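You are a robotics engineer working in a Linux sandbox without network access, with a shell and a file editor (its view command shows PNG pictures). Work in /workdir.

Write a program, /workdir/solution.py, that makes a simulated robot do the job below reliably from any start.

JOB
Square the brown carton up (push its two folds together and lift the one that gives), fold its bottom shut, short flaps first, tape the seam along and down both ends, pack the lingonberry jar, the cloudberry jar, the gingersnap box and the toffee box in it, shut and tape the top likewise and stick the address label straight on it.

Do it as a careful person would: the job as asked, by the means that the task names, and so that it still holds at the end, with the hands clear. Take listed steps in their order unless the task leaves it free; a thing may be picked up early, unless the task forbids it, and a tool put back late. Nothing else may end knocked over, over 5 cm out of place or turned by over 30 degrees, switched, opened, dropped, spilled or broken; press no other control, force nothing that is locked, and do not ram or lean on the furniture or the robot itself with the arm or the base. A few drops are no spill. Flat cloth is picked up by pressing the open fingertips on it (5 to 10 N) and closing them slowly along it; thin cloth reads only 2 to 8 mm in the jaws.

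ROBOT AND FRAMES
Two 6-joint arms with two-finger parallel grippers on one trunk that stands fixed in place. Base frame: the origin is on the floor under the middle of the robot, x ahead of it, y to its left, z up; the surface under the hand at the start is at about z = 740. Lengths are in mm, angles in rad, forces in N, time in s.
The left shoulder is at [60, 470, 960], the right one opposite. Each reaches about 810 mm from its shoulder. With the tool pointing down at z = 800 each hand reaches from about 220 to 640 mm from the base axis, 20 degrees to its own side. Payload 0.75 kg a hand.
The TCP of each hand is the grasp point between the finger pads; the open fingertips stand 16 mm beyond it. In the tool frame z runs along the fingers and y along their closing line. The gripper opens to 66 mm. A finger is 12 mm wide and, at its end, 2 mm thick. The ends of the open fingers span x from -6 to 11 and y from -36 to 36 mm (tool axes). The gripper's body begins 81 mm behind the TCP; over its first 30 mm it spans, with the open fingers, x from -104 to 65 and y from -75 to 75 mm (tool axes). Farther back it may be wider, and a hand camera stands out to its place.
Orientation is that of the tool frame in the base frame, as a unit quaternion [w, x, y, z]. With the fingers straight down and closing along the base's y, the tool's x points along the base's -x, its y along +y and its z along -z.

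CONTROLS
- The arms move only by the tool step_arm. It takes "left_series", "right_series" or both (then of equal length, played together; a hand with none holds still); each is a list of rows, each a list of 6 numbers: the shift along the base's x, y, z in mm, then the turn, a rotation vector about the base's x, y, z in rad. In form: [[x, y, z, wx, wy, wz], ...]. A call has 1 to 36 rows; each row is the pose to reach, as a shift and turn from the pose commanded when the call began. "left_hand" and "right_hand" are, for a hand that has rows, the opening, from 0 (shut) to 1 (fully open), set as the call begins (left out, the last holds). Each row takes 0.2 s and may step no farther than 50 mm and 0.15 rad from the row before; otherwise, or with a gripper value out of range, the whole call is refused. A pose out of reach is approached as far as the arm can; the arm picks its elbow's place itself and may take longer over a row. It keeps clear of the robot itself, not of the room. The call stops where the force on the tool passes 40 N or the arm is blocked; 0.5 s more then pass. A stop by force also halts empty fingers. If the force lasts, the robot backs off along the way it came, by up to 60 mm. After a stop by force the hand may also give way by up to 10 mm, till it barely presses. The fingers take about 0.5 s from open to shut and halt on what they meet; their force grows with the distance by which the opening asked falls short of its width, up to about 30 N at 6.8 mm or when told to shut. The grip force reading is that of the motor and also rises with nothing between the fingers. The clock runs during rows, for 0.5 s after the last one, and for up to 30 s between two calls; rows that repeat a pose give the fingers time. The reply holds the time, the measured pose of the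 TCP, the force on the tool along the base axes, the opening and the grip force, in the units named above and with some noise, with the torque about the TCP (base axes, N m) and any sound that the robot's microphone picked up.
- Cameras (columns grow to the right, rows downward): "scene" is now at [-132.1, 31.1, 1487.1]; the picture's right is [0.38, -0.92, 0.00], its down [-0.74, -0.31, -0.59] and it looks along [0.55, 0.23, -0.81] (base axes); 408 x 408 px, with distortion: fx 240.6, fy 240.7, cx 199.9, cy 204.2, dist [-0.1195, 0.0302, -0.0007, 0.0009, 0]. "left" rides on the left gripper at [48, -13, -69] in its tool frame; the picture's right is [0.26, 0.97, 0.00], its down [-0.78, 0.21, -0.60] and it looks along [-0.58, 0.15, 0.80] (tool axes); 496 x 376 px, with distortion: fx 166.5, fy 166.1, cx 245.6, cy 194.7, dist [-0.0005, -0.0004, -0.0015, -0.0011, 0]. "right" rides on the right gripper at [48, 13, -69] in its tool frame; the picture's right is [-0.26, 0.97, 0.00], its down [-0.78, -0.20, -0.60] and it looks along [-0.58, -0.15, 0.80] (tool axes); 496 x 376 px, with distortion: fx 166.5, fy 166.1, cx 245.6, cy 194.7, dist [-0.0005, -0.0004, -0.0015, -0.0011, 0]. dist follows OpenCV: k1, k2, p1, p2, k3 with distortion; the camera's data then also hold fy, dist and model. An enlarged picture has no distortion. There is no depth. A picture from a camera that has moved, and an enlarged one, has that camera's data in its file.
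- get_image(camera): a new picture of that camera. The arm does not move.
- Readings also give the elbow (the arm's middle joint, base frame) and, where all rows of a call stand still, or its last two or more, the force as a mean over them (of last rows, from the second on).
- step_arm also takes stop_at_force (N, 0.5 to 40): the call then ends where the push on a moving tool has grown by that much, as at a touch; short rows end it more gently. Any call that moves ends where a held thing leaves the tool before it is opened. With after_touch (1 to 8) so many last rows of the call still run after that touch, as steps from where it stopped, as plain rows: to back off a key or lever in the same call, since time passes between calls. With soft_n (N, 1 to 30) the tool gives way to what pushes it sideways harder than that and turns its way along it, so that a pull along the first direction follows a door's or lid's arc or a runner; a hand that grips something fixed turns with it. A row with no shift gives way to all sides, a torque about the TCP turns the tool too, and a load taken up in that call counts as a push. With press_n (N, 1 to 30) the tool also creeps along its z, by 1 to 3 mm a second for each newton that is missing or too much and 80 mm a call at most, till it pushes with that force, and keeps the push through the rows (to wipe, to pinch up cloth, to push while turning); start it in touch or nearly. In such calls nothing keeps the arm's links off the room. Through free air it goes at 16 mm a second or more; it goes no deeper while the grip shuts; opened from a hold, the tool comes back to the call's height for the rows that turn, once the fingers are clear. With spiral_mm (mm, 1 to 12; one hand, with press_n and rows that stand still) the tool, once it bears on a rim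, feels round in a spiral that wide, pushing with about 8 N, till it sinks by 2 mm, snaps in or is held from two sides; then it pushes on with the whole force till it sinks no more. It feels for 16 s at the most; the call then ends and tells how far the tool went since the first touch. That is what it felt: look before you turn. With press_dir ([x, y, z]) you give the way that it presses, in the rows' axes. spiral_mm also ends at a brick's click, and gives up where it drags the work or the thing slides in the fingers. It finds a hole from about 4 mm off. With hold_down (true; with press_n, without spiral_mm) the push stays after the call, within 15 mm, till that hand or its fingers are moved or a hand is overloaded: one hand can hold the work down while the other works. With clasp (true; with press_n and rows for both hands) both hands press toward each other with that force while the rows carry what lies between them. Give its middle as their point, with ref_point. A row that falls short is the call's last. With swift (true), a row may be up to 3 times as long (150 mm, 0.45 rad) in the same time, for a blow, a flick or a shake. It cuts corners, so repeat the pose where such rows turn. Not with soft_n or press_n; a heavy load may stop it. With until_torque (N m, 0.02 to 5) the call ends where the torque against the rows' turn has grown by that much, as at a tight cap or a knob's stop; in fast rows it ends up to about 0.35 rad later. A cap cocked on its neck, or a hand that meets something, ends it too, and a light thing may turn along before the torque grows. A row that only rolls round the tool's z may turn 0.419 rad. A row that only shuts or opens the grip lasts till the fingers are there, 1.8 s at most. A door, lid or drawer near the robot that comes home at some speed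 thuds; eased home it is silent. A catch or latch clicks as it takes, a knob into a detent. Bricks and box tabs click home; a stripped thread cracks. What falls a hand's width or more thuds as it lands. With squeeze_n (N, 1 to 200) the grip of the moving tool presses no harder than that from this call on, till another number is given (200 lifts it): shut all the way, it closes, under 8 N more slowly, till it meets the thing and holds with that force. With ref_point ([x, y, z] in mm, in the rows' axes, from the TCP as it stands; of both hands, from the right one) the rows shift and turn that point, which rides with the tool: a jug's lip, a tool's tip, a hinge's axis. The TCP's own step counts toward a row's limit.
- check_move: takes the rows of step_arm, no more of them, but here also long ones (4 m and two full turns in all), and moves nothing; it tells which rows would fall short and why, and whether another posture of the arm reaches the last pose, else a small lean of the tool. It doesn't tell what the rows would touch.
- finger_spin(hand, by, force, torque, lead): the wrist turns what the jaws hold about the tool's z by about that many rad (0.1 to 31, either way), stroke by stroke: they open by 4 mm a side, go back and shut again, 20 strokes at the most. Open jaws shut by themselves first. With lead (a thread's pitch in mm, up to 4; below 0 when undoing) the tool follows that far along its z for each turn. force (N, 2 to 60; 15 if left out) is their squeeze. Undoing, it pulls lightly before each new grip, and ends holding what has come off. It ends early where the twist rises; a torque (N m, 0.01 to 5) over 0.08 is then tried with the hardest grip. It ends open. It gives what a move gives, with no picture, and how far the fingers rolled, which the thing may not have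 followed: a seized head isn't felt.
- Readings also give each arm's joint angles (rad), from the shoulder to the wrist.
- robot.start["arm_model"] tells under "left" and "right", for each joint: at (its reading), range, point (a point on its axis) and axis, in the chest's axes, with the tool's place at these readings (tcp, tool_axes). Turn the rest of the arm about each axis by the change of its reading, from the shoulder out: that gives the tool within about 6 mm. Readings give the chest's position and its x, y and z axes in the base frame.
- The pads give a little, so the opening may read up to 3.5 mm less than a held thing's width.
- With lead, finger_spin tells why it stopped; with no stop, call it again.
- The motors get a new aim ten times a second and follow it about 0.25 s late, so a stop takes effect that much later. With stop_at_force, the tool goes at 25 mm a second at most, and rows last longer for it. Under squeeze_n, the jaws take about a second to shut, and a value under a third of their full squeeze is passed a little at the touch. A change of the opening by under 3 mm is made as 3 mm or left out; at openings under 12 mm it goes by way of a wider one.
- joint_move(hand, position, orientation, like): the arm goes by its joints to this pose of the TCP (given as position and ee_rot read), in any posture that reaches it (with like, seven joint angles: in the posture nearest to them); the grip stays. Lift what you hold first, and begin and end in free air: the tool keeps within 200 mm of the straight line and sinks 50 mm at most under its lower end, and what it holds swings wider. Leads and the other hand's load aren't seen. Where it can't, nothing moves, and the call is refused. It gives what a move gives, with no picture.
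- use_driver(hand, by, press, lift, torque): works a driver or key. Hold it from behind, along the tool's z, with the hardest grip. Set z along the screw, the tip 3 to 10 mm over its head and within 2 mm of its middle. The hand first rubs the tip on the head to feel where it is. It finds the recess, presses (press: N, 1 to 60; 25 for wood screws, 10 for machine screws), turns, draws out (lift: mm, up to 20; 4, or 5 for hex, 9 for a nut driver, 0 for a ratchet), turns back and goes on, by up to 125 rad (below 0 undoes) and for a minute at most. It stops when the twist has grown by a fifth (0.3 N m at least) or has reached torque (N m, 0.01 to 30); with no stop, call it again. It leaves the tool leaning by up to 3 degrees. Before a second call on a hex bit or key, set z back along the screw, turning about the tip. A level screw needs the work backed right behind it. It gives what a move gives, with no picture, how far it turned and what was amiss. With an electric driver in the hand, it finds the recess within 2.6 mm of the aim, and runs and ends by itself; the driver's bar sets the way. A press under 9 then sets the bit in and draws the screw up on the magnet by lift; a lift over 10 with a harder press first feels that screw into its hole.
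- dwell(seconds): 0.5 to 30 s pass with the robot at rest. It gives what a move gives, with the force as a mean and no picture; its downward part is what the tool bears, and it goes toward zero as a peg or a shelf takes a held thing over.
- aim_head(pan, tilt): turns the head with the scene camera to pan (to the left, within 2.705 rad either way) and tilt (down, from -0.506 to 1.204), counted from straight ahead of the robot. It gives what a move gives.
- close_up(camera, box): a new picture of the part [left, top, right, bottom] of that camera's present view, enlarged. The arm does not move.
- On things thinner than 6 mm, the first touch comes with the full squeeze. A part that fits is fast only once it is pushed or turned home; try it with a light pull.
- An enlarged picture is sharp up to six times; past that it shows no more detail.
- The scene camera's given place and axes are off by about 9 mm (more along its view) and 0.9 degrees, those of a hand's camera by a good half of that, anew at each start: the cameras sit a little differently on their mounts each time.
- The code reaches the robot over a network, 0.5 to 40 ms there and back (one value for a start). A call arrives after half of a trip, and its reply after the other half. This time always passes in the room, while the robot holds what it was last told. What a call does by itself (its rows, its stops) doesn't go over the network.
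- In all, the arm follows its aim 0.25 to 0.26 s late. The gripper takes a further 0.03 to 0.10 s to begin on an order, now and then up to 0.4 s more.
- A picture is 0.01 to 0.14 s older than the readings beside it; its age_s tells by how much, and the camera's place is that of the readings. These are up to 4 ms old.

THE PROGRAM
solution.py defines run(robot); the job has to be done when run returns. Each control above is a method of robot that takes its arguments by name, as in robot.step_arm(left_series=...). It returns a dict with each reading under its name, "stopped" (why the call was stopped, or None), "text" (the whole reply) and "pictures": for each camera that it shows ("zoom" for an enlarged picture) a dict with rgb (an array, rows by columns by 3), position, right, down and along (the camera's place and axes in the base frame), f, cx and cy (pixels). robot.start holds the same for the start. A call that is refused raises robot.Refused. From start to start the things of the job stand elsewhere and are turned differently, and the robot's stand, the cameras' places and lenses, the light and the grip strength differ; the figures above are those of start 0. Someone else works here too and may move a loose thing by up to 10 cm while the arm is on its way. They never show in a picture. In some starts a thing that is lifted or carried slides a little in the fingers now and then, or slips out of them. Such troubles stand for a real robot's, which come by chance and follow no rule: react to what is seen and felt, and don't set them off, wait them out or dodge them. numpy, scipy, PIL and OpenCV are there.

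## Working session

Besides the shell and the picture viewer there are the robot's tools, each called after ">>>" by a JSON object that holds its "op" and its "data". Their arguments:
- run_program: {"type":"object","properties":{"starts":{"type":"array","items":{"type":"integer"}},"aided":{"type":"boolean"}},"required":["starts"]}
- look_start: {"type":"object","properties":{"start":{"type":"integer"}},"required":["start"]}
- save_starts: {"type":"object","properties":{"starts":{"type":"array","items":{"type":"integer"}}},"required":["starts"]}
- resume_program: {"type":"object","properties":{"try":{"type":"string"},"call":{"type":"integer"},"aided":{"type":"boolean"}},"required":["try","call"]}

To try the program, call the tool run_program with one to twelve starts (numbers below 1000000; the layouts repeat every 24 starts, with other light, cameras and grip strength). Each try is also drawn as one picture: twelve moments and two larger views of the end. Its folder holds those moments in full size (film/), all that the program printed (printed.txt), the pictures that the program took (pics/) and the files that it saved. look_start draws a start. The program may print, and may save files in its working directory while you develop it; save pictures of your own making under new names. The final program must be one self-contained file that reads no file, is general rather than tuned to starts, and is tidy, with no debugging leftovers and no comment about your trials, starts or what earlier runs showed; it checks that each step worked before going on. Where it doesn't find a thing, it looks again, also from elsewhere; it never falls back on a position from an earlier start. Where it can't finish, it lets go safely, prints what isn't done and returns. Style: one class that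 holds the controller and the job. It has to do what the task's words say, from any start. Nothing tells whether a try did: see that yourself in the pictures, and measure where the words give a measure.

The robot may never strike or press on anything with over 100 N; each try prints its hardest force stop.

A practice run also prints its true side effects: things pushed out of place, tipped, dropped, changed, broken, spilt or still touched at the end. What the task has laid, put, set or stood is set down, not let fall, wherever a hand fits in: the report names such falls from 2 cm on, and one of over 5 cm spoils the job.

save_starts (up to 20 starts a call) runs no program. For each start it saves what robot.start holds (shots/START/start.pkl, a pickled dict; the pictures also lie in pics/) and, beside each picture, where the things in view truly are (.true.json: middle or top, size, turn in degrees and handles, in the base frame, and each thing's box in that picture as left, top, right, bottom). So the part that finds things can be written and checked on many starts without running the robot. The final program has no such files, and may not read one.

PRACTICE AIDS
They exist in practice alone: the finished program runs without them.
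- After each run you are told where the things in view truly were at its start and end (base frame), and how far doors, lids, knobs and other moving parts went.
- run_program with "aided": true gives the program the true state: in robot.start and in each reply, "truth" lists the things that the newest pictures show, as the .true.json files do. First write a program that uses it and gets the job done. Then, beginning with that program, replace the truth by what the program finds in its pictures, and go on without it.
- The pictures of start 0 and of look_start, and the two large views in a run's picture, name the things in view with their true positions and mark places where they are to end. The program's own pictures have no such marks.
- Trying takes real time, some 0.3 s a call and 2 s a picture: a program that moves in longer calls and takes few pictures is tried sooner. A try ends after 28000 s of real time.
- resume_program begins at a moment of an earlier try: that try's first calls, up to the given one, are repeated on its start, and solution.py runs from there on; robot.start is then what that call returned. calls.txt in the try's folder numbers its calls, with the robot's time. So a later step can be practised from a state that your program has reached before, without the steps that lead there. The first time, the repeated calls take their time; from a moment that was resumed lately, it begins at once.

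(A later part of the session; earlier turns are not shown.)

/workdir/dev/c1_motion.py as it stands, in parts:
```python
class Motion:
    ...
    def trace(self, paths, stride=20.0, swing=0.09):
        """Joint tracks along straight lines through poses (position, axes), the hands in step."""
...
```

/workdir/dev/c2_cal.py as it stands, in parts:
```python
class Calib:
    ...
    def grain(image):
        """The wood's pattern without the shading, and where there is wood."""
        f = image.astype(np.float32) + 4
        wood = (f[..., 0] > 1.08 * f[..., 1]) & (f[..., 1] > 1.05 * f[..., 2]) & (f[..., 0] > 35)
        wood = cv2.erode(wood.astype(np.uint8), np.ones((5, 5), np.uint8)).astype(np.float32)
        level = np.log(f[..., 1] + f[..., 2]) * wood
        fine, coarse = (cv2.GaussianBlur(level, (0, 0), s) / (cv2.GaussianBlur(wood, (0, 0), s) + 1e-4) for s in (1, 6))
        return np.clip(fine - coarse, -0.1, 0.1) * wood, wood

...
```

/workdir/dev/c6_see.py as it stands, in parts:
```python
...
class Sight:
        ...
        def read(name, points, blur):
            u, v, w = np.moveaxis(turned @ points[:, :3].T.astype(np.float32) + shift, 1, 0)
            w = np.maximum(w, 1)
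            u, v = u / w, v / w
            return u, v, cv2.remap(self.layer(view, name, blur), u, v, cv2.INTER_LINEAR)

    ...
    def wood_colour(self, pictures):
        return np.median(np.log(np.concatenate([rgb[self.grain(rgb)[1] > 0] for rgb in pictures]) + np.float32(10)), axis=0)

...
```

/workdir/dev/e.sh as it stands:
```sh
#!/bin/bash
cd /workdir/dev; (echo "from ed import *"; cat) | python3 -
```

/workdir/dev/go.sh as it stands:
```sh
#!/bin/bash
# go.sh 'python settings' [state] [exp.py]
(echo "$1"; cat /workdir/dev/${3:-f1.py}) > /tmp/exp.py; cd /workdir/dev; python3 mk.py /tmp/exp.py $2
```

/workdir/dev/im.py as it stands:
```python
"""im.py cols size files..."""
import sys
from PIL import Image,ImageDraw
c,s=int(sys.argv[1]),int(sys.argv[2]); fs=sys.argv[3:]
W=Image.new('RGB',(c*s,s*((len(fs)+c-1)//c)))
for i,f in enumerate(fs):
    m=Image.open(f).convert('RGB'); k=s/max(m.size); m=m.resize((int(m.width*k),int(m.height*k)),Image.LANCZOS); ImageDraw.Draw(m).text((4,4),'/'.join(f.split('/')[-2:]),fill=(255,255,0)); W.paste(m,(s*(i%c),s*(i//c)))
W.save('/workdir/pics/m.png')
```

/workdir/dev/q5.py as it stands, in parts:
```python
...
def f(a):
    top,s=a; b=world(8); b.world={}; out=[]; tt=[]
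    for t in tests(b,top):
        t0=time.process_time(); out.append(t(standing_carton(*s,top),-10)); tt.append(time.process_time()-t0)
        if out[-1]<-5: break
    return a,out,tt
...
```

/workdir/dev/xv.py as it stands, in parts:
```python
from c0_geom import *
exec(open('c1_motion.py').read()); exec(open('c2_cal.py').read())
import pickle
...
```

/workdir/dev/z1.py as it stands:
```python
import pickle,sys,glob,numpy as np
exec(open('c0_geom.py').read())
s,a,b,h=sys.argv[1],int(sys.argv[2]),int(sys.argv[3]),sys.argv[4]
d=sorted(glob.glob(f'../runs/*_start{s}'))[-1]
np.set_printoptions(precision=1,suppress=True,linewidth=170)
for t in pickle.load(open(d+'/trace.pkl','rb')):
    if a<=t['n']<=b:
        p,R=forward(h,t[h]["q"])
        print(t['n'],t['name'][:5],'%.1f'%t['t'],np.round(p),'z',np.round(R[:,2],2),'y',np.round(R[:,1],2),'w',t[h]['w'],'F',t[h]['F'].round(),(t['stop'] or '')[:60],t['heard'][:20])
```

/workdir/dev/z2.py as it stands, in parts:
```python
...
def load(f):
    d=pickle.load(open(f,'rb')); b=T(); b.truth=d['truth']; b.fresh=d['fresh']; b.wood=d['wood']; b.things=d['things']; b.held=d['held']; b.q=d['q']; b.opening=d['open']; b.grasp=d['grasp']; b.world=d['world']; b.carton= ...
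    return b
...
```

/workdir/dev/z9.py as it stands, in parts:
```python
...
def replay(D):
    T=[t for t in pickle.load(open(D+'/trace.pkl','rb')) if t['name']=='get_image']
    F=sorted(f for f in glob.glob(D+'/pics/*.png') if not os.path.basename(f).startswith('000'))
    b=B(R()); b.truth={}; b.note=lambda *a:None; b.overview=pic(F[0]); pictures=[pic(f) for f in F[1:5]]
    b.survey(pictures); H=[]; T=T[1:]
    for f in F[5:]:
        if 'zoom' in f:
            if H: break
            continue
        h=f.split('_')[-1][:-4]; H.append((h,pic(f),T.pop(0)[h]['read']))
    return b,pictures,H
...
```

```bash
cd /workdir/dev; ls ../runs/118_start168/pics | head -70 | tr '\n' ' '; echo; ls ../runs/118_start168/pics | wc -l; ls ../runs/118_start184/pics | tr '\n' ' '; sed -n 1,48p ../runs/118_start168/calls.txt | awk '{printf "%s:%s ",$1,$4}'
```

```text
000_left.json 000_left.png 000_right.json 000_right.png 000_scene.json 000_scene.png 003_scene.json 003_scene.png 004_zoom.json 004_zoom.png 005_zoom.json 005_zoom.png 006_zoom.json 006_zoom.png 007_zoom.json 007_zoom.png 010_left.json 010_left.png 011_right.json 011_right.png 013_left.json 013_left.png 014_right.json 014_right.png 017_left.json 017_left.png 018_right.json 018_right.png 020_left.json 020_left.png 021_right.json 021_right.png 024_left.json 024_left.png 025_right.json 025_right.png 028_left.json 028_left.png 029_right.json 029_right.png 031_left.json 031_left.png 032_right.json 032_right.png 036_left.json 036_left.png 037_right.json 037_right.png 041_left.json 041_left.png 042_right.json 042_right.png 046_zoom.json 046_zoom.png 047_zoom.json 047_zoom.png 048_zoom.json 048_zoom.png 049_zoom.json 049_zoom.png 052_zoom.json 052_zoom.png 068_zoom.json 068_zoom.png 070_zoom.json 070_zoom.png 083_zoom.json 083_zoom.png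 086_zoom.json 086_zoom.png 
306
000_left.json 000_left.png 000_right.json 000_right.png 000_scene.json 000_scene.png 003_scene.json 003_scene.png 004_zoom.json 004_zoom.png 005_zoom.json 005_zoom.png 006_zoom.json 006_zoom.png 007_zoom.json 007_zoom.png 010_left.json 010_left.png 011_right.json 011_right.png 013_left.json 013_left.png 014_right.json 014_right.png 017_left.json 017_left.png 018_right.json 018_right.png 020_left.json 020_left.png 021_right.json 021_right.png 024_left.json 024_left.png 025_right.json 025_right.png 027_left.json 027_left.png 028_right.json 028_right.png 031_left.json 031_left.png 032_right.json 032_right.png 036_left.json 036_left.png 037_right.json 037_right.png 041_left.json 041_left.png 042_right.json 042_right.png 043_zoom.json 043_zoom.png 1:step_arm 2:aim_head 3:get_image 4:close_up 5:close_up 6:close_up 7:close_up 8:step_arm 9:get_image 10:get_image 11:step_arm 12:get_image 13:get_image 14:step_arm 15:get_image 16:get_image 17:step_arm 18:get_image 19:get_image 20:step_arm 21:get_image 22:get_image 23:step_arm 24:get_image 25:get_image 26:step_arm 27:get_image 28:get_image 29:step_arm 30:step_arm 31:get_image 32:get_image 33:step_arm 34:step_arm 35:get_image 36:get_image 37:step_arm 38:step_arm 39:close_up 40:close_up 41:close_up 42:close_up 43:step_arm 44:close_up 45:step_arm 46:step_arm 47:step_arm 48:step_arm 
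```

```bash
cd /workdir/dev; python3 - <<'EOF'
s=open('z9.py').read()
s=s.replace("""T=[t for t in pickle.load(open(D+'/trace.pkl','rb')) if t['name']=='get_image']""","""T=pickle.load(open(D+'/trace.pkl','rb')); T=[[t for t in T if t['n']<=int(l.split()[0])][-1] for l in open(D+'/calls.txt') if 'get_image' in l]""")
open('z9.py','w').write(s)
EOF
(python3 z9.py '118_*' > /tmp/a.txt 2>&1 &) ; python3 z9.py '117_*' 2>&1 | tail -13; sleep 15; cat /tmp/a.txt
```

```text
117_start146 2 sat 0.00 wood 0.90 L  30 30 30 30 30 30 30 30 14  R  30 30 30 30 30 30 30 30 30 10
117_start151 7 sat 0.00 wood 0.91 L  30 30 30  0 30 30 19 30 14  R  30 30 30 30 30 30 30 30 26 10
117_start154 10 sat 0.00 wood 0.87 L  30 30 30  0 30 30 21 30  0  R  30 30 30 30 30 30 30 30 30 10
117_start155 11 sat 0.01 wood 0.91 L  30 30 30 30 30 30 30 30  0  R  30 30 30 30 30 30 30 30 30 10
117_start156 12 sat 0.00 wood 0.96 L  30 30 30 30 30 30 30 30 30  R  30 30 30 30 30 30 30 30 30 10
117_start160 16 sat 0.01 wood 0.86 L  30 30 30 26 30 30  0 30 30  R  30 30 30 30 30 30 30 30 28 10
117_start161 17 sat 0.00 wood 0.93 L  30 30 30 28 30 30 30 30  0  R  30 30 30 30 30 30 30 30 30 10
117_start162 18 sat 0.00 wood 0.94 L  30 30 30 30 30 30 30 30 30  R  30 30 30 30 30 30 30 30 30 10
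117_start163 19 sat 0.00 wood 0.95 L  30 30 30 30 30 30 30 30 30  R  30 30 30 30 30 30 30 30 30 10
117_start165 21 sat 0.00 wood 0.82 L  30 30 30 30 30 30 30 30  0  R  30 30 30 30 30 30 30 30 30 10
117_start166 22 sat 0.00 wood 0.88 L  30 30 30 30 30 30 28 30  0  R  30 30 30 30 30 30 30 30 30 10
117_start167 23 sat 0.00 wood 0.93 L  30 30 30 30 30 30 30 30 30  R  30 30 30 30 30 30 30 30 30 10
118_start168 0 sat 0.00 wood 0.91 L  30 30 30 30 30 30 30 30 30  R  30 30 30 30 30 30 30 30 30 10
118_start170 2 sat 0.00 wood 0.93 L  30 30 30 30 30 30 30 30 16  R  30 30 30 30 30 30 30 30 30 10
118_start171 3 sat 0.00 wood 0.84 L  30 30 30 30 30 30 30 30  0  R  30 30 30 30 30 30 30 30 30 10
118_start174 6 sat 0.00 wood 0.86 L  30 30 30 30 30 30  0 30  0  R  30 30 30 30 30 30 30 30 30 10
118_start175 7 sat 0.00 wood 0.80 L  30 30 30  0 30 30  0 30  0  R  30 30 30 30 30 30 30 30 30 10
118_start178 10 sat 0.03 wood 0.85 L  30 30 30  0 30 30 30 30  0  R  30 30 30 30 30 30 30 30 30 10
118_start179 11 sat 0.00 wood 0.86 L  30 30 30 22 30 30 30 30  0  R  30 30 30 30 30 30 30 30 30 10
118_start184 16 sat 0.50 wood 0.45 L   0  0  0  0  0  0  0  0  0  R  30 30 30 30 14 30 30 30 14 10
118_start185 17 sat 0.00 wood 0.89 L  30 30 30 27 30 30  0 30  0  R  30 30 30 30 30 30 30 30 30 10
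118_start186 18 sat 0.00 wood 0.92 L  30 30 30 30 30 30 30 30 30  R  30 30 30 30 30 30 30 30 30 10
118_start187 19 sat 0.02 wood 0.95 L  30 30 30 30 30 30 30 30 30  R  30 30 30 30 30 30 30 30 30 10
118_start189 21 sat 0.01 wood 0.81 L  30 30 30 30 30 30  0 30  0  R  30 30 30 30 30 30 30 30 30 10
```

```bash
cd /workdir/dev; ./e.sh <<'EOF'
sub('c2_cal.py',"wood = (f[..., 0] > 1.08 * f[..., 1]) & (f[..., 1] > 1.05 * f[..., 2]) & (f[..., 0] > 35)","wood = ((f[..., 0] > 1.08 * f[..., 1]) | (f[..., 0] > 248)) & (f[..., 1] > 1.05 * f[..., 2]) & (f[..., 0] > 35)")
EOF
./go.sh 'MISHAPS=4'; python3 z9.py 118_start184 118_start175; python3 - <<'EOF'
import cv2,glob,numpy as np
for D in sorted(glob.glob('/workdir/runs/11[5-8]_start*')):
    try:
        a,b=[cv2.imread(D+'/pics/%s_scene.png'%k) for k in('000','003')]
        z=cv2.imread(D+'/pics/007_zoom.png')
        print(D[-12:],a.mean().round(),b.mean().round(),np.median(z.reshape(-1,3),axis=0)[::-1],end=' | ')
    except Exception as e: pass
EOF
R=../runs/118_start184/pics; python3 im.py 3 400 $R/000_scene.png $R/003_scene.png $R/043_zoom.png
```

```text
118_start175 7 sat 0.00 wood 0.80 L  30 30 30  0 30 30  0 30  0  R  30 30 30 30 30 30 30 30 30 10
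115_start149 99.0 103.0 [146. 108.  73.] | 115_start150 130.0 139.0 [181. 138.  99.] | 115_start152 91.0 100.0 [145.  98.  64.] | 115_start153 109.0 107.0 [190. 139.  91.] | 116_start147 98.0 102.0 [136. 102.  69.] | 116_start149 99.0 103.0 [145. 108.  73.] | 116_start151 95.0 94.0 [125.  83.  53.] | 116_start154 86.0 90.0 [124.  90.  60.] | 116_start157 97.0 99.0 [149. 109.  77.] | 116_start158 100.0 103.0 [156. 110.  69.] | 116_start159 100.0 104.0 [161. 117.  76.] | 117_start146 91.0 94.0 [121.  93.  69.] | 117_start151 95.0 94.0 [125.  83.  53.] | 117_start154 86.0 90.0 [124.  90.  60.] | 117_start155 95.0 98.0 [150. 102.  65.] | 117_start160 104.0 102.0 [147. 102.  68.] | 117_start161 101.0 102.0 [168. 120.  76.] | 117_start162 102.0 108.0 [147. 104.  70.] | 117_start165 93.0 96.0 [143. 102.  69.] | 117_start166 97.0 105.0 [141. 101.  68.] | 117_start167 111.0 105.0 [162. 119.  78.] | 118_start168 103.0 106.0 [158. 114.  71.] | 118_start170 98.0 105.0 [138.  97.  63.] | 118_start171 101.0 101.0 [123. 101.  77.] | 118_start174 112.0 115.0 [159. 117.  80.] | 118_start175 103.0 103.0 [132.  99.  71.] | 118_start178 110.0 122.0 [187. 141.  98.] | 118_start179 94.0 97.0 [134.  95.  68.] | 118_start184 170.0 168.0 [251. 217. 162.] | 118_start185 95.0 96.0 [143.  96.  63.] | 118_start189 105.0 104.0 [143. 107.  79.] | Traceback (most recent call last):
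  File "/workdir/dev/z9.py", line 24, in <module>
    grid,usable=s.ground(s.overview['position']); rgb=s.mosaic(pictures[1:],grid); ground=grid,usable,s.grain(rgb)[0]; ties=[]; out={h:'' for h in HANDS}
                ~~~~~~~~^^^^^^^^^^^^^^^^^^^^^^^^
  File "/workdir/solution.py", line 515, in ground
    x, y, _ = np.moveaxis((grid - self.carton['floor'][0]) @ self.carton['floor'][1], 2, 0)
                                  ~~~~~~~~~~~^^^^^^^^^
TypeError: 'NoneType' object is not subscriptable
[ WARN:0@0.213] global loadsave.cpp:275 findDecoder imread_('/workdir/runs/116_start156/pics/003_scene.png'): can't open/read file: check file path/integrity
[ WARN:0@0.351] global loadsave.cpp:275 findDecoder imread_('/workdir/runs/117_start156/pics/003_scene.png'): can't open/read file: check file path/integrity
[ WARN:0@0.415] global loadsave.cpp:275 findDecoder imread_('/workdir/runs/117_start163/pics/003_scene.png'): can't open/read file: check file path/integrity
[ WARN:0@0.654] global loadsave.cpp:275 findDecoder imread_('/workdir/runs/118_start186/pics/003_scene.png'): can't open/read file: check file path/integrity
[ WARN:0@0.666] global loadsave.cpp:275 findDecoder imread_('/workdir/runs/118_start187/pics/003_scene.png'): can't open/read file: check file path/integrity
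```

View /workdir/pics/m.png

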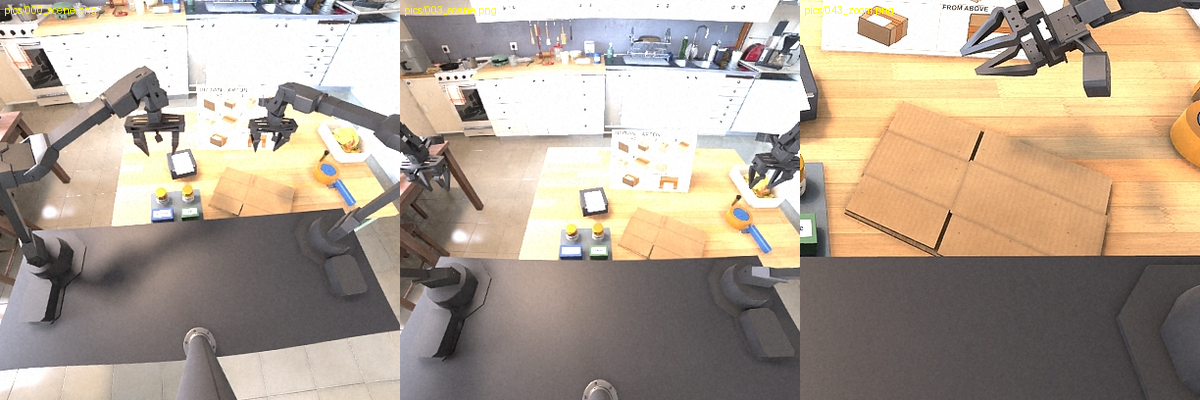

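```bash
cd /workdir/dev; ./e.sh <<'EOF'
sub('c6_see.py',"rgb[self.grain(rgb)[1] > 0] for rgb in pictures","rgb[(self.grain(rgb)[1] > 0) & (rgb[..., 0] < 249)] for rgb in pictures")
EOF
./go.sh 'MISHAPS=4'; python3 z9.py 118_start184; grep -h "grasp" ../runs/118_start1*/log.txt | wc -l; for s in 168 170 171 175 178 179 185 186 187 189; do echo "$s: $(grep grasp ../runs/118_start$s/log.txt | awk '{printf "%s:%s(%s) ",$1,$5,$3}')"; python3 - <<EOF
import pickle
T=pickle.load(open('/workdir/runs/118_start$s/trace.pkl','rb'))
EOF
done; grep -n "def cutting" -A14 c4_shape.py; grep -n "def gun_ways" -A34 c4_shape.py; grep -n "GUN_GRASP\|^ROLLER\|^GUN \|^HANDLE\|^GUN=" c0_geom.py c4_shape.py | head
```

```text
118_start184 16 sat 0.50 wood 0.75 L  30 30 30  0 30 30  0 30 26  R  30 30 30 14 30 30 30 30 17 9
102
168: 183:-1(0.63) 193:-1(0.43) 223:-1(0.64) 235:0(0.57) 240:-2(0.70) 536:0(0.48) 550:-2(0.44) 583:-1(0.52) 595:-14(0.27) 595:38(0.28) 600:-6(0.59) 
170: 161:-4(0.63) 170:-5(0.54) 201:-4(0.68) 215:-23(0.33) 215:-23(0.33) 220:9(0.18) 220:-55(0.39) 
171: 152:1(0.60) 161:-1(0.53) 190:-2(0.73) 202:-1(0.56) 207:-3(0.65) 468:-1(0.61) 482:-1(0.55) 512:-0(0.64) 524:-11(0.34) 524:-11(0.34) 529:-5(0.66) 
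175: 162:-4(0.62) 176:-5(0.53) 205:-5(0.62) 218:-22(0.27) 218:36(0.31) 223:-24(0.19) 223:-51(0.34) 463:-3(0.60) 473:-3(0.48) 503:-2(0.66) 516:-21(0.21) 516:39(0.31) 522:-9(0.64) 
178: 173:-1(0.54) 182:-1(0.55) 214:0(0.64) 226:1(0.68) 232:1(0.59) 471:-0(0.56) 485:0(0.53) 517:1(0.63) 529:1(0.48) 535:-0(0.59) 
179: 221:-1(0.51) 235:-1(0.46) 266:-1(0.59) 278:-9(0.35) 278:-9(0.35) 283:-4(0.69) 573:3(0.48) 587:-1(0.44) 618:-0(0.66) 630:-8(0.41) 639:-4(0.63) 
185: 153:-0(0.67) 163:-0(0.58) 194:-0(0.72) 206:0(0.44) 212:-2(0.60) 484:-0(0.66) 497:-0(0.56) 528:-0(0.70) 540:-8(0.42) 546:-3(0.67) 
186: 143:0(0.60) 152:-0(0.53) 181:-0(0.63) 194:0(0.68) 203:-1(0.66) 501:0(0.54) 510:-2(0.49) 539:-2(0.63) 551:-9(0.44) 560:-5(0.59) 
187: 201:-4(0.56) 214:-9(0.56) 247:-11(0.70) 261:-17(0.47) 266:-38(0.30) 266:-49(0.39) 274:-50(0.48) 282:-50(0.48) 
189: 166:-0(0.67) 175:-1(0.54) 205:-0(0.63) 218:0(0.42) 223:-4(0.68) 476:-0(0.67) 485:0(0.50) 517:0(0.60) 530:-8(0.36) 530:-8(0.36) 535:-5(0.63) 
192:    def cutting(self, grasp, top):
193-        """The gun so far above the tape's end that its blade has cut the tape."""
194-        return raised(self.at_seam(grasp, top, LAST, 65, 22), 150)
195-
196-    @staticmethod
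197-    def at_end_wall(hand, frame, gap, roll, tilt):
198-        """The fingertips at an end wall, for a frame that lies midway between the hands and rolls with the carton.
199-        The right hand rolls along and bears the carton, so it has to stay about level: steep fingertips slip."""
200-        normal = SIDE[hand] * frame[1][:, 0]
201-        axes = (frame[1] if hand == 'right' else rz(yaw_of(frame))) @ facing(hand, 0, 0, -SIDE[hand] * roll)
202-        if hand == 'right' and -axes[2, 0] * sin(tilt) > 0.22:
203-            tilt = math.degrees(math.asin(-0.22 / axes[2, 0]))
204-        axes = axes @ ry(tilt)
205-        return reaching(frame[0] + (END + gap) * normal, axes, leading(axes, normal, [TOE, HEEL]))
206-
347:    def gun_ways(gun, grasp=GUN_GRASP):
348-        """The right hand takes the lying gun by its handle and rolls it up on its nose, so that it can't swivel.
349-        If it has swivelled all the same, the table turns it back while it is rolled down again."""
350-        swivel = max(1.0, math.degrees(np.linalg.norm(turn_of(grasp[1] @ GUN_GRASP[1].T))))
351-        path = [carrier((vec(*gun[0][:2], TABLE + 63 * sin(a) + GUN_HEIGHT * cos(a)), gun[1] @ rx(a)),
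352-                        between(GUN_GRASP, grasp, min(1, (12 + 0.6 * a) / swivel))) for a in (0, 22, 34, 46, 58, 66)]
353-        for skew, lean in ((0, 0), (6, 0), (-6, 0), (6, 6), (12, 6), (12, 12), (16, 16), (-12, 0)):
354-            first = path[0][0] + 20 * sin(lean) * UP, gun[1] @ rx(lean) @ rz(skew) @ gun[1].T @ path[0][1]
355-            yield (skew, lean), {'right': [raised(first, 70), first, *path[1:-1], raised(path[-1], 130)]}
356-
357:    def gun_ways_back(self, gun):
358-        """To where the gun lay, or a little farther from the robot's base."""
359-        places = [(gun[0] + vec(shift, 0, 0), gun[1]) for shift in (0, 11, 22)]
360-        places = [p for p in places if p is places[0] or gaps(skin(placed(p, GUN), 20)[None], self.obstacles('gun'))[0] > 8]
361-        for ways in zip(*[self.gun_ways(place, self.grasp) for place in places]):
362-            for place, (_, paths) in zip(places, ways):
363-                yield place, {'right': paths['right'][::-1]}
364-
365-    @staticmethod
366-    def item_grasp(name, dip):
367-        """The tool's pose in an item's frame."""
368-        return vec(0, 0, SIZES[name][2] / 2 - (12 if 'jar' in name else 7)), tool(0, dip)
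369-
370-    def item_ways(self, hand, name, frame, dips, rolls):
371-        """Down onto an item, or onto its place, from above. A box may be taken with the hand rolled to one side."""
372-        toward = bearing(frame[0] - shoulder_of(hand))
373-        yaws = toward + np.arange(0, 360, 30) if 'jar' in name else yaw_of(frame) + vec(0, 180)
374-        for roll, dip in itertools.product((0,) if 'jar' in name else rolls, dips):
375-            for yaw in sorted(yaws, key=lambda a: abs(wrap(a - toward))):
376-                position, axes = within((frame[0], rz(yaw)), self.item_grasp(name, dip))
377-                pose = reaching(position + 11 * axes[:, 2] + abs(roll) / 12 * UP, rz(yaw) @ rx(roll) @ rz(-yaw) @ axes, 11 * UP)
378-                yield dip, {hand: [raised(pose, 75), pose]}
379-
380-    def packing_ways(self, name, dip):
381-        """The jars go in the middle, and the boxes at the ends, where the hand has to lean inward with them."""
382-        half, end = SIZES[name] / 2, 1 - 2 * (len(self.packed) % 2)
383-        for heading in (90, -90):
384-            if 'jar' in name:
385-                frames = [(vec(0, y * end, 5 + half[2]), rz(heading)) for y in (32, 30)]
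386-            else:
387-                frames = [within((vec(x * end, y * np.sign(heading), 8), ry(-lean * end)), (vec(end * half[1], 0, half[2]), rz(heading)))
388-                          for x, lean in ((42, 22), (39, 22), (41, 26), (38, 18)) for y in (60 - half[0], 50 - half[0])]
389-            for frame in frames:
390-                frame = within(self.carton['floor'], frame)
391-                pose = within(frame, self.item_grasp(name, dip))
c4_shape.py:8:ROLLER, ROLLER_RADIUS = vec(141.5, -50.5, 0), 12.0
c4_shape.py:19:HANDLE = 22.0                               # the width of the tape gun's handle
c4_shape.py:24:GUN = [block((-153, -29, -18), (-14, -7, 18)), block((-14, -16, -27), (94, 33, 29)), block((16, -46, -27), (64, 63, 29)),
c4_shape.py:27:GUN_GRASP = relative(GUN_PINCH, (np.zeros(3), np.eye(3)))
c4_shape.py:347:    def gun_ways(gun, grasp=GUN_GRASP):
c4_shape.py:350:        swivel = max(1.0, math.degrees(np.linalg.norm(turn_of(grasp[1] @ GUN_GRASP[1].T))))
c4_shape.py:352:                        between(GUN_GRASP, grasp, min(1, (12 + 0.6 * a) / swivel))) for a in (0, 22, 34, 46, 58, 66)]
c4_shape.py:518:                 lambda c, b: self.last_end_way(shut(c), GUN_GRASP, free, min(b, 14))[0],
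c4_shape.py:522:                 lambda c, b: self.choose(self.first_end_ways(shut(c), GUN_GRASP), free, carton_boxes(shut(c)), 20, b, openings=grips,
c4_shape.py:523:                                          held={'right': placed(GUN_GRASP, GUN)}, bends=TAPING)[0]]
```

```bash
cd /workdir/dev; grep -n "def see_grasp" -A42 c8_look.py; ls ../runs/118_start170/s2[0-3]* ../runs/118_start187/s2[3-9]*
```

```text
141:    def see_grasp(self, from_head=False):
142-        """See how the tape gun lies in the hand."""
143-        if self.width('right') < HANDLE - 8:
144-            raise Failed('the tape gun has slipped out')
145-        gun, back = within(self.pose('right'), self.grasp), relative(self.PINCH, (np.zeros(3), np.eye(3)))
146-        view, edges = self.look_by('right'), moved(back, self.GUN_EDGES)
147-        points = moved(gun, self.GUN_EDGES)[:, :3]
148-        shown = (project(view, points).min(axis=1) > 5) & ((points - view['position']) @ view['along'] > 10)
149-        sights = [(view, (edges[shown], {}))] + ([(self.look(gun[0], 400), (edges, {}))] if from_head else [])
150-        for swing in (20, 50):
151-            score, frame = self.align(sights, within(gun, self.PINCH), (16, 10), swing)
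152-            self.note_grasp(score, relative(self.pose('right'), within(frame, back)), view)
153-            if score > 0.38:
154-                return self.set_grasp(relative(self.pose('right'), within(frame, back)))
155-        return None
156-
157-    def shows_tape(self, view, strip):
158-        """Whether the points of a strip, in the carton's floor frame, are yellower than the card on its two sides."""
159-        def hue(y):
160-            return sample(view, view['colours'], self.carton['floor'][0] + (np.array(strip) + vec(0, y, 0)) @ self.carton['floor'][1].T)[:, 2]
161-
162-        gains = np.max([hue(-6), hue(6)], axis=0) - np.median([hue(-52), hue(52)])
163-        self.note_tape(view, gains)
164-        return gains.min() > 0.17
165-
166-    def is_taped(self):
167-        """Whether the tape lies along the seam and down both ends; the head can't see the right one."""
168-        top, floor = self.carton['top'], self.carton['floor']
169-        view = self.look(self.carton['frame'][0], 380)
170-        if not self.shows_tape(view, [(x, 0, top) for x in range(-90, 91, 20)]):
171-            return False
172-        self.set_carton(self.with_flaps(90, LONG + SHORT))
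173-        left, right = ([(x, 0, top - z) for z in (12, 21, 30)] for x in (-END, END))
174-        if not self.shows_tape(view, left):
175-            return False
176-        ways = ((a, {'right': [within(floor, (vec(END + 130 * cos(a), 130 * sin(a), top + z), tool(a + 180, 62))) for z in (110, 100)]})
177-                for a in (-40, -25, -55, -10))
178-        self.begin(self.pick('look at the tape', ways, 66, carton_boxes(self.carton))[2], 66)
179-        view = self.look_by('right')
180-        self.park('right')
181-        return self.shows_tape(view, right) or self.tries['tape', top] > 1
182-
183-    def is_packed(self, name, view):
../runs/118_start170/s201_grasp2.png
../runs/118_start170/s215_grasp2.png
../runs/118_start170/s220_grasp2.png
../runs/118_start170/s228_thing.png
../runs/118_start170/s230_thing.png
../runs/118_start170/s231_carton.png
../runs/118_start170/s232_tape.png
../runs/118_start170/s235_tape.png
../runs/118_start187/s247_grasp2.png
../runs/118_start187/s261_grasp2.png
../runs/118_start187/s266_grasp2.png
../runs/118_start187/s267_mishap.png
../runs/118_start187/s274_grasp2.png
../runs/118_start187/s275_mishap.png
../runs/118_start187/s282_grasp2.png
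```

```bash
cd /workdir/runs; grep grasp 118_start175/log.txt | sed -n '3,7p;10,14p'; grep grasp 118_start168/log.txt | tail -4; cd ../dev; R=../runs/118_start; python3 im.py 4 400 ${R}170/s201_grasp2.png ${R}170/s215_grasp2.png ${R}170/s220_grasp2.png ${R}168/s595_grasp2.png ${R}175/s205_grasp2.png ${R}175/s218_grasp2.png ${R}175/s223_grasp2.png ${R}175/s516_grasp2.png  ${R}187/s247_grasp2.png ${R}187/s261_grasp2.png ${R}187/s266_grasp2.png ${R}178/s226_grasp2.png; python3 z1.py 170 202 222 right
```

```text
205   grasp 0.62 turn -5 err [-1. -5.  5.] w 21.8
218   grasp 0.27 turn -22 err [ -8. -25.  61.] w 23.4
218   grasp 0.31 turn 36 err [ -20.  -25. -115.] w 23.4
223   grasp 0.19 turn -24 err [ 51.   0. -53.] w 21.8
223   grasp 0.34 turn -51 err [-1.  0.  7.] w 21.8
503   grasp 0.66 turn -2 err [-1. -4.  3.] w 21.8
516   grasp 0.21 turn -21 err [ -5. -29.  61.] w 23.7
516   grasp 0.31 turn 39 err [ -23.  -29. -118.] w 23.7
522   grasp 0.64 turn -9 err [ 2. -1. -1.] w 21.8
583   grasp 0.52 turn -1 err [ 1. -4.  0.] w 21.8
595   grasp 0.27 turn -14 err [ -4. -21.  40.] w 23.1
595   grasp 0.28 turn 38 err [ -32.  -21. -106.] w 23.1
600   grasp 0.59 turn -6 err [ 3. -1. -1.] w 21.8
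202 step_ 393.9 [167.  93. 970.] z [ 0.8  0.6 -0. ] y [-0.1  0.2 -1. ] w 21.8 F [ -4.  16. -11.]  
203 step_ 395.2 [173.  87. 971.] z [ 0.8  0.6 -0. ] y [-0.1  0.2 -1. ] w 21.8 F [ -3.  16. -11.]  
204 step_ 396.3 [175.  86. 970.] z [ 0.8  0.6 -0. ] y [-0.1  0.2 -1. ] w 21.8 F [ -2.  13. -11.]  
205 step_ 397.4 [175.  85. 969.] z [ 0.8  0.6 -0. ] y [-0.1  0.2 -1. ] w 21.8 F [ -4.  18. -11.]  
206 step_ 398.6 [175.  85. 969.] z [ 0.8  0.6 -0. ] y [-0.1  0.1 -1. ] w 22.0 F [ -3.  16. -10.]  
207 step_ 399.7 [176.  82. 970.] z [ 0.8  0.6 -0. ] y [-0.1  0.1 -1. ] w 22.6 F [ -3.  15. -10.]  heard: rip
208 step_ 400.8 [180.  80. 953.] z [ 0.8  0.6 -0. ] y [-0.1  0.1 -1. ] w 23.6 F [-3.  6.  1.]  heard: rip
209 step_ 401.9 [181.  79. 937.] z [ 0.8  0.6 -0. ] y [-0.1  0.1 -1. ] w 23.8 F [-2.  6.  1.]  
210 step_ 403.3 [158.  94. 940.] z [ 0.8  0.6 -0. ] y [-0.1  0.2 -1. ] w 23.8 F [  2. -13.   0.]  
211 step_ 404.9 [158.  95. 939.] z [ 0.8  0.6 -0. ] y [-0.1  0.2 -1. ] w 23.8 F [  2. -11.   1.]  
212 step_ 406.4 [158.  95. 940.] z [ 0.8  0.6 -0. ] y [-0.1  0.2 -1. ] w 23.8 F [  1. -10.   1.]  
213 step_ 410.7 [158.  95. 939.] z [ 0.8  0.6 -0. ] y [-0.1  0.2 -1. ] w 23.8 F [ 1. -7. -0.]  
214 step_ 415.1 [ 170.   89. 1121.] z [ 0.8  0.6 -0. ] y [-0.3  0.3 -0.9] w 23.8 F [ -1.   1. -12.]  heard: snap
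216 step_ 420.1 [ 393.   43. 1130.] z [ 0.7  0.7 -0.2] y [-0.7  0.7  0.2] w 21.8 F [ 8. 15. -8.]  
217 joint 421.4 [ 479.  -56. 1090.] z [ 0.6  0.8 -0.3] y [-0.2  0.5  0.8] w 21.8 F [13. 11. -6.]  
218 step_ 429.2 [ 438. -382. 1037.] z [ 0.1  0.9 -0.5] y [ 0.7 -0.5 -0.6] w 21.8 F [14. -2. -5.]  
219 step_ 432.9 [ 376. -451.  921.] z [ 0.   0.9 -0.4] y [ 0.  -0.4 -0.9] w 21.8 F [ 2. -2.  1.]  
221 step_ 435.7 [ 378. -448.  852.] z [ 0.4  0.8 -0.4] y [ 0.1 -0.5 -0.9] w 0.0 F [-3.  3.  1.] stopped in row 8 (right hand): the held thing left the tool; 
222 step_ 437.8 [ 380. -448.  796.] z [ 0.7  0.6 -0.3] y [ 0.1 -0.5 -0.8] w 0.0 F [ 4. -5.  4.]  
```

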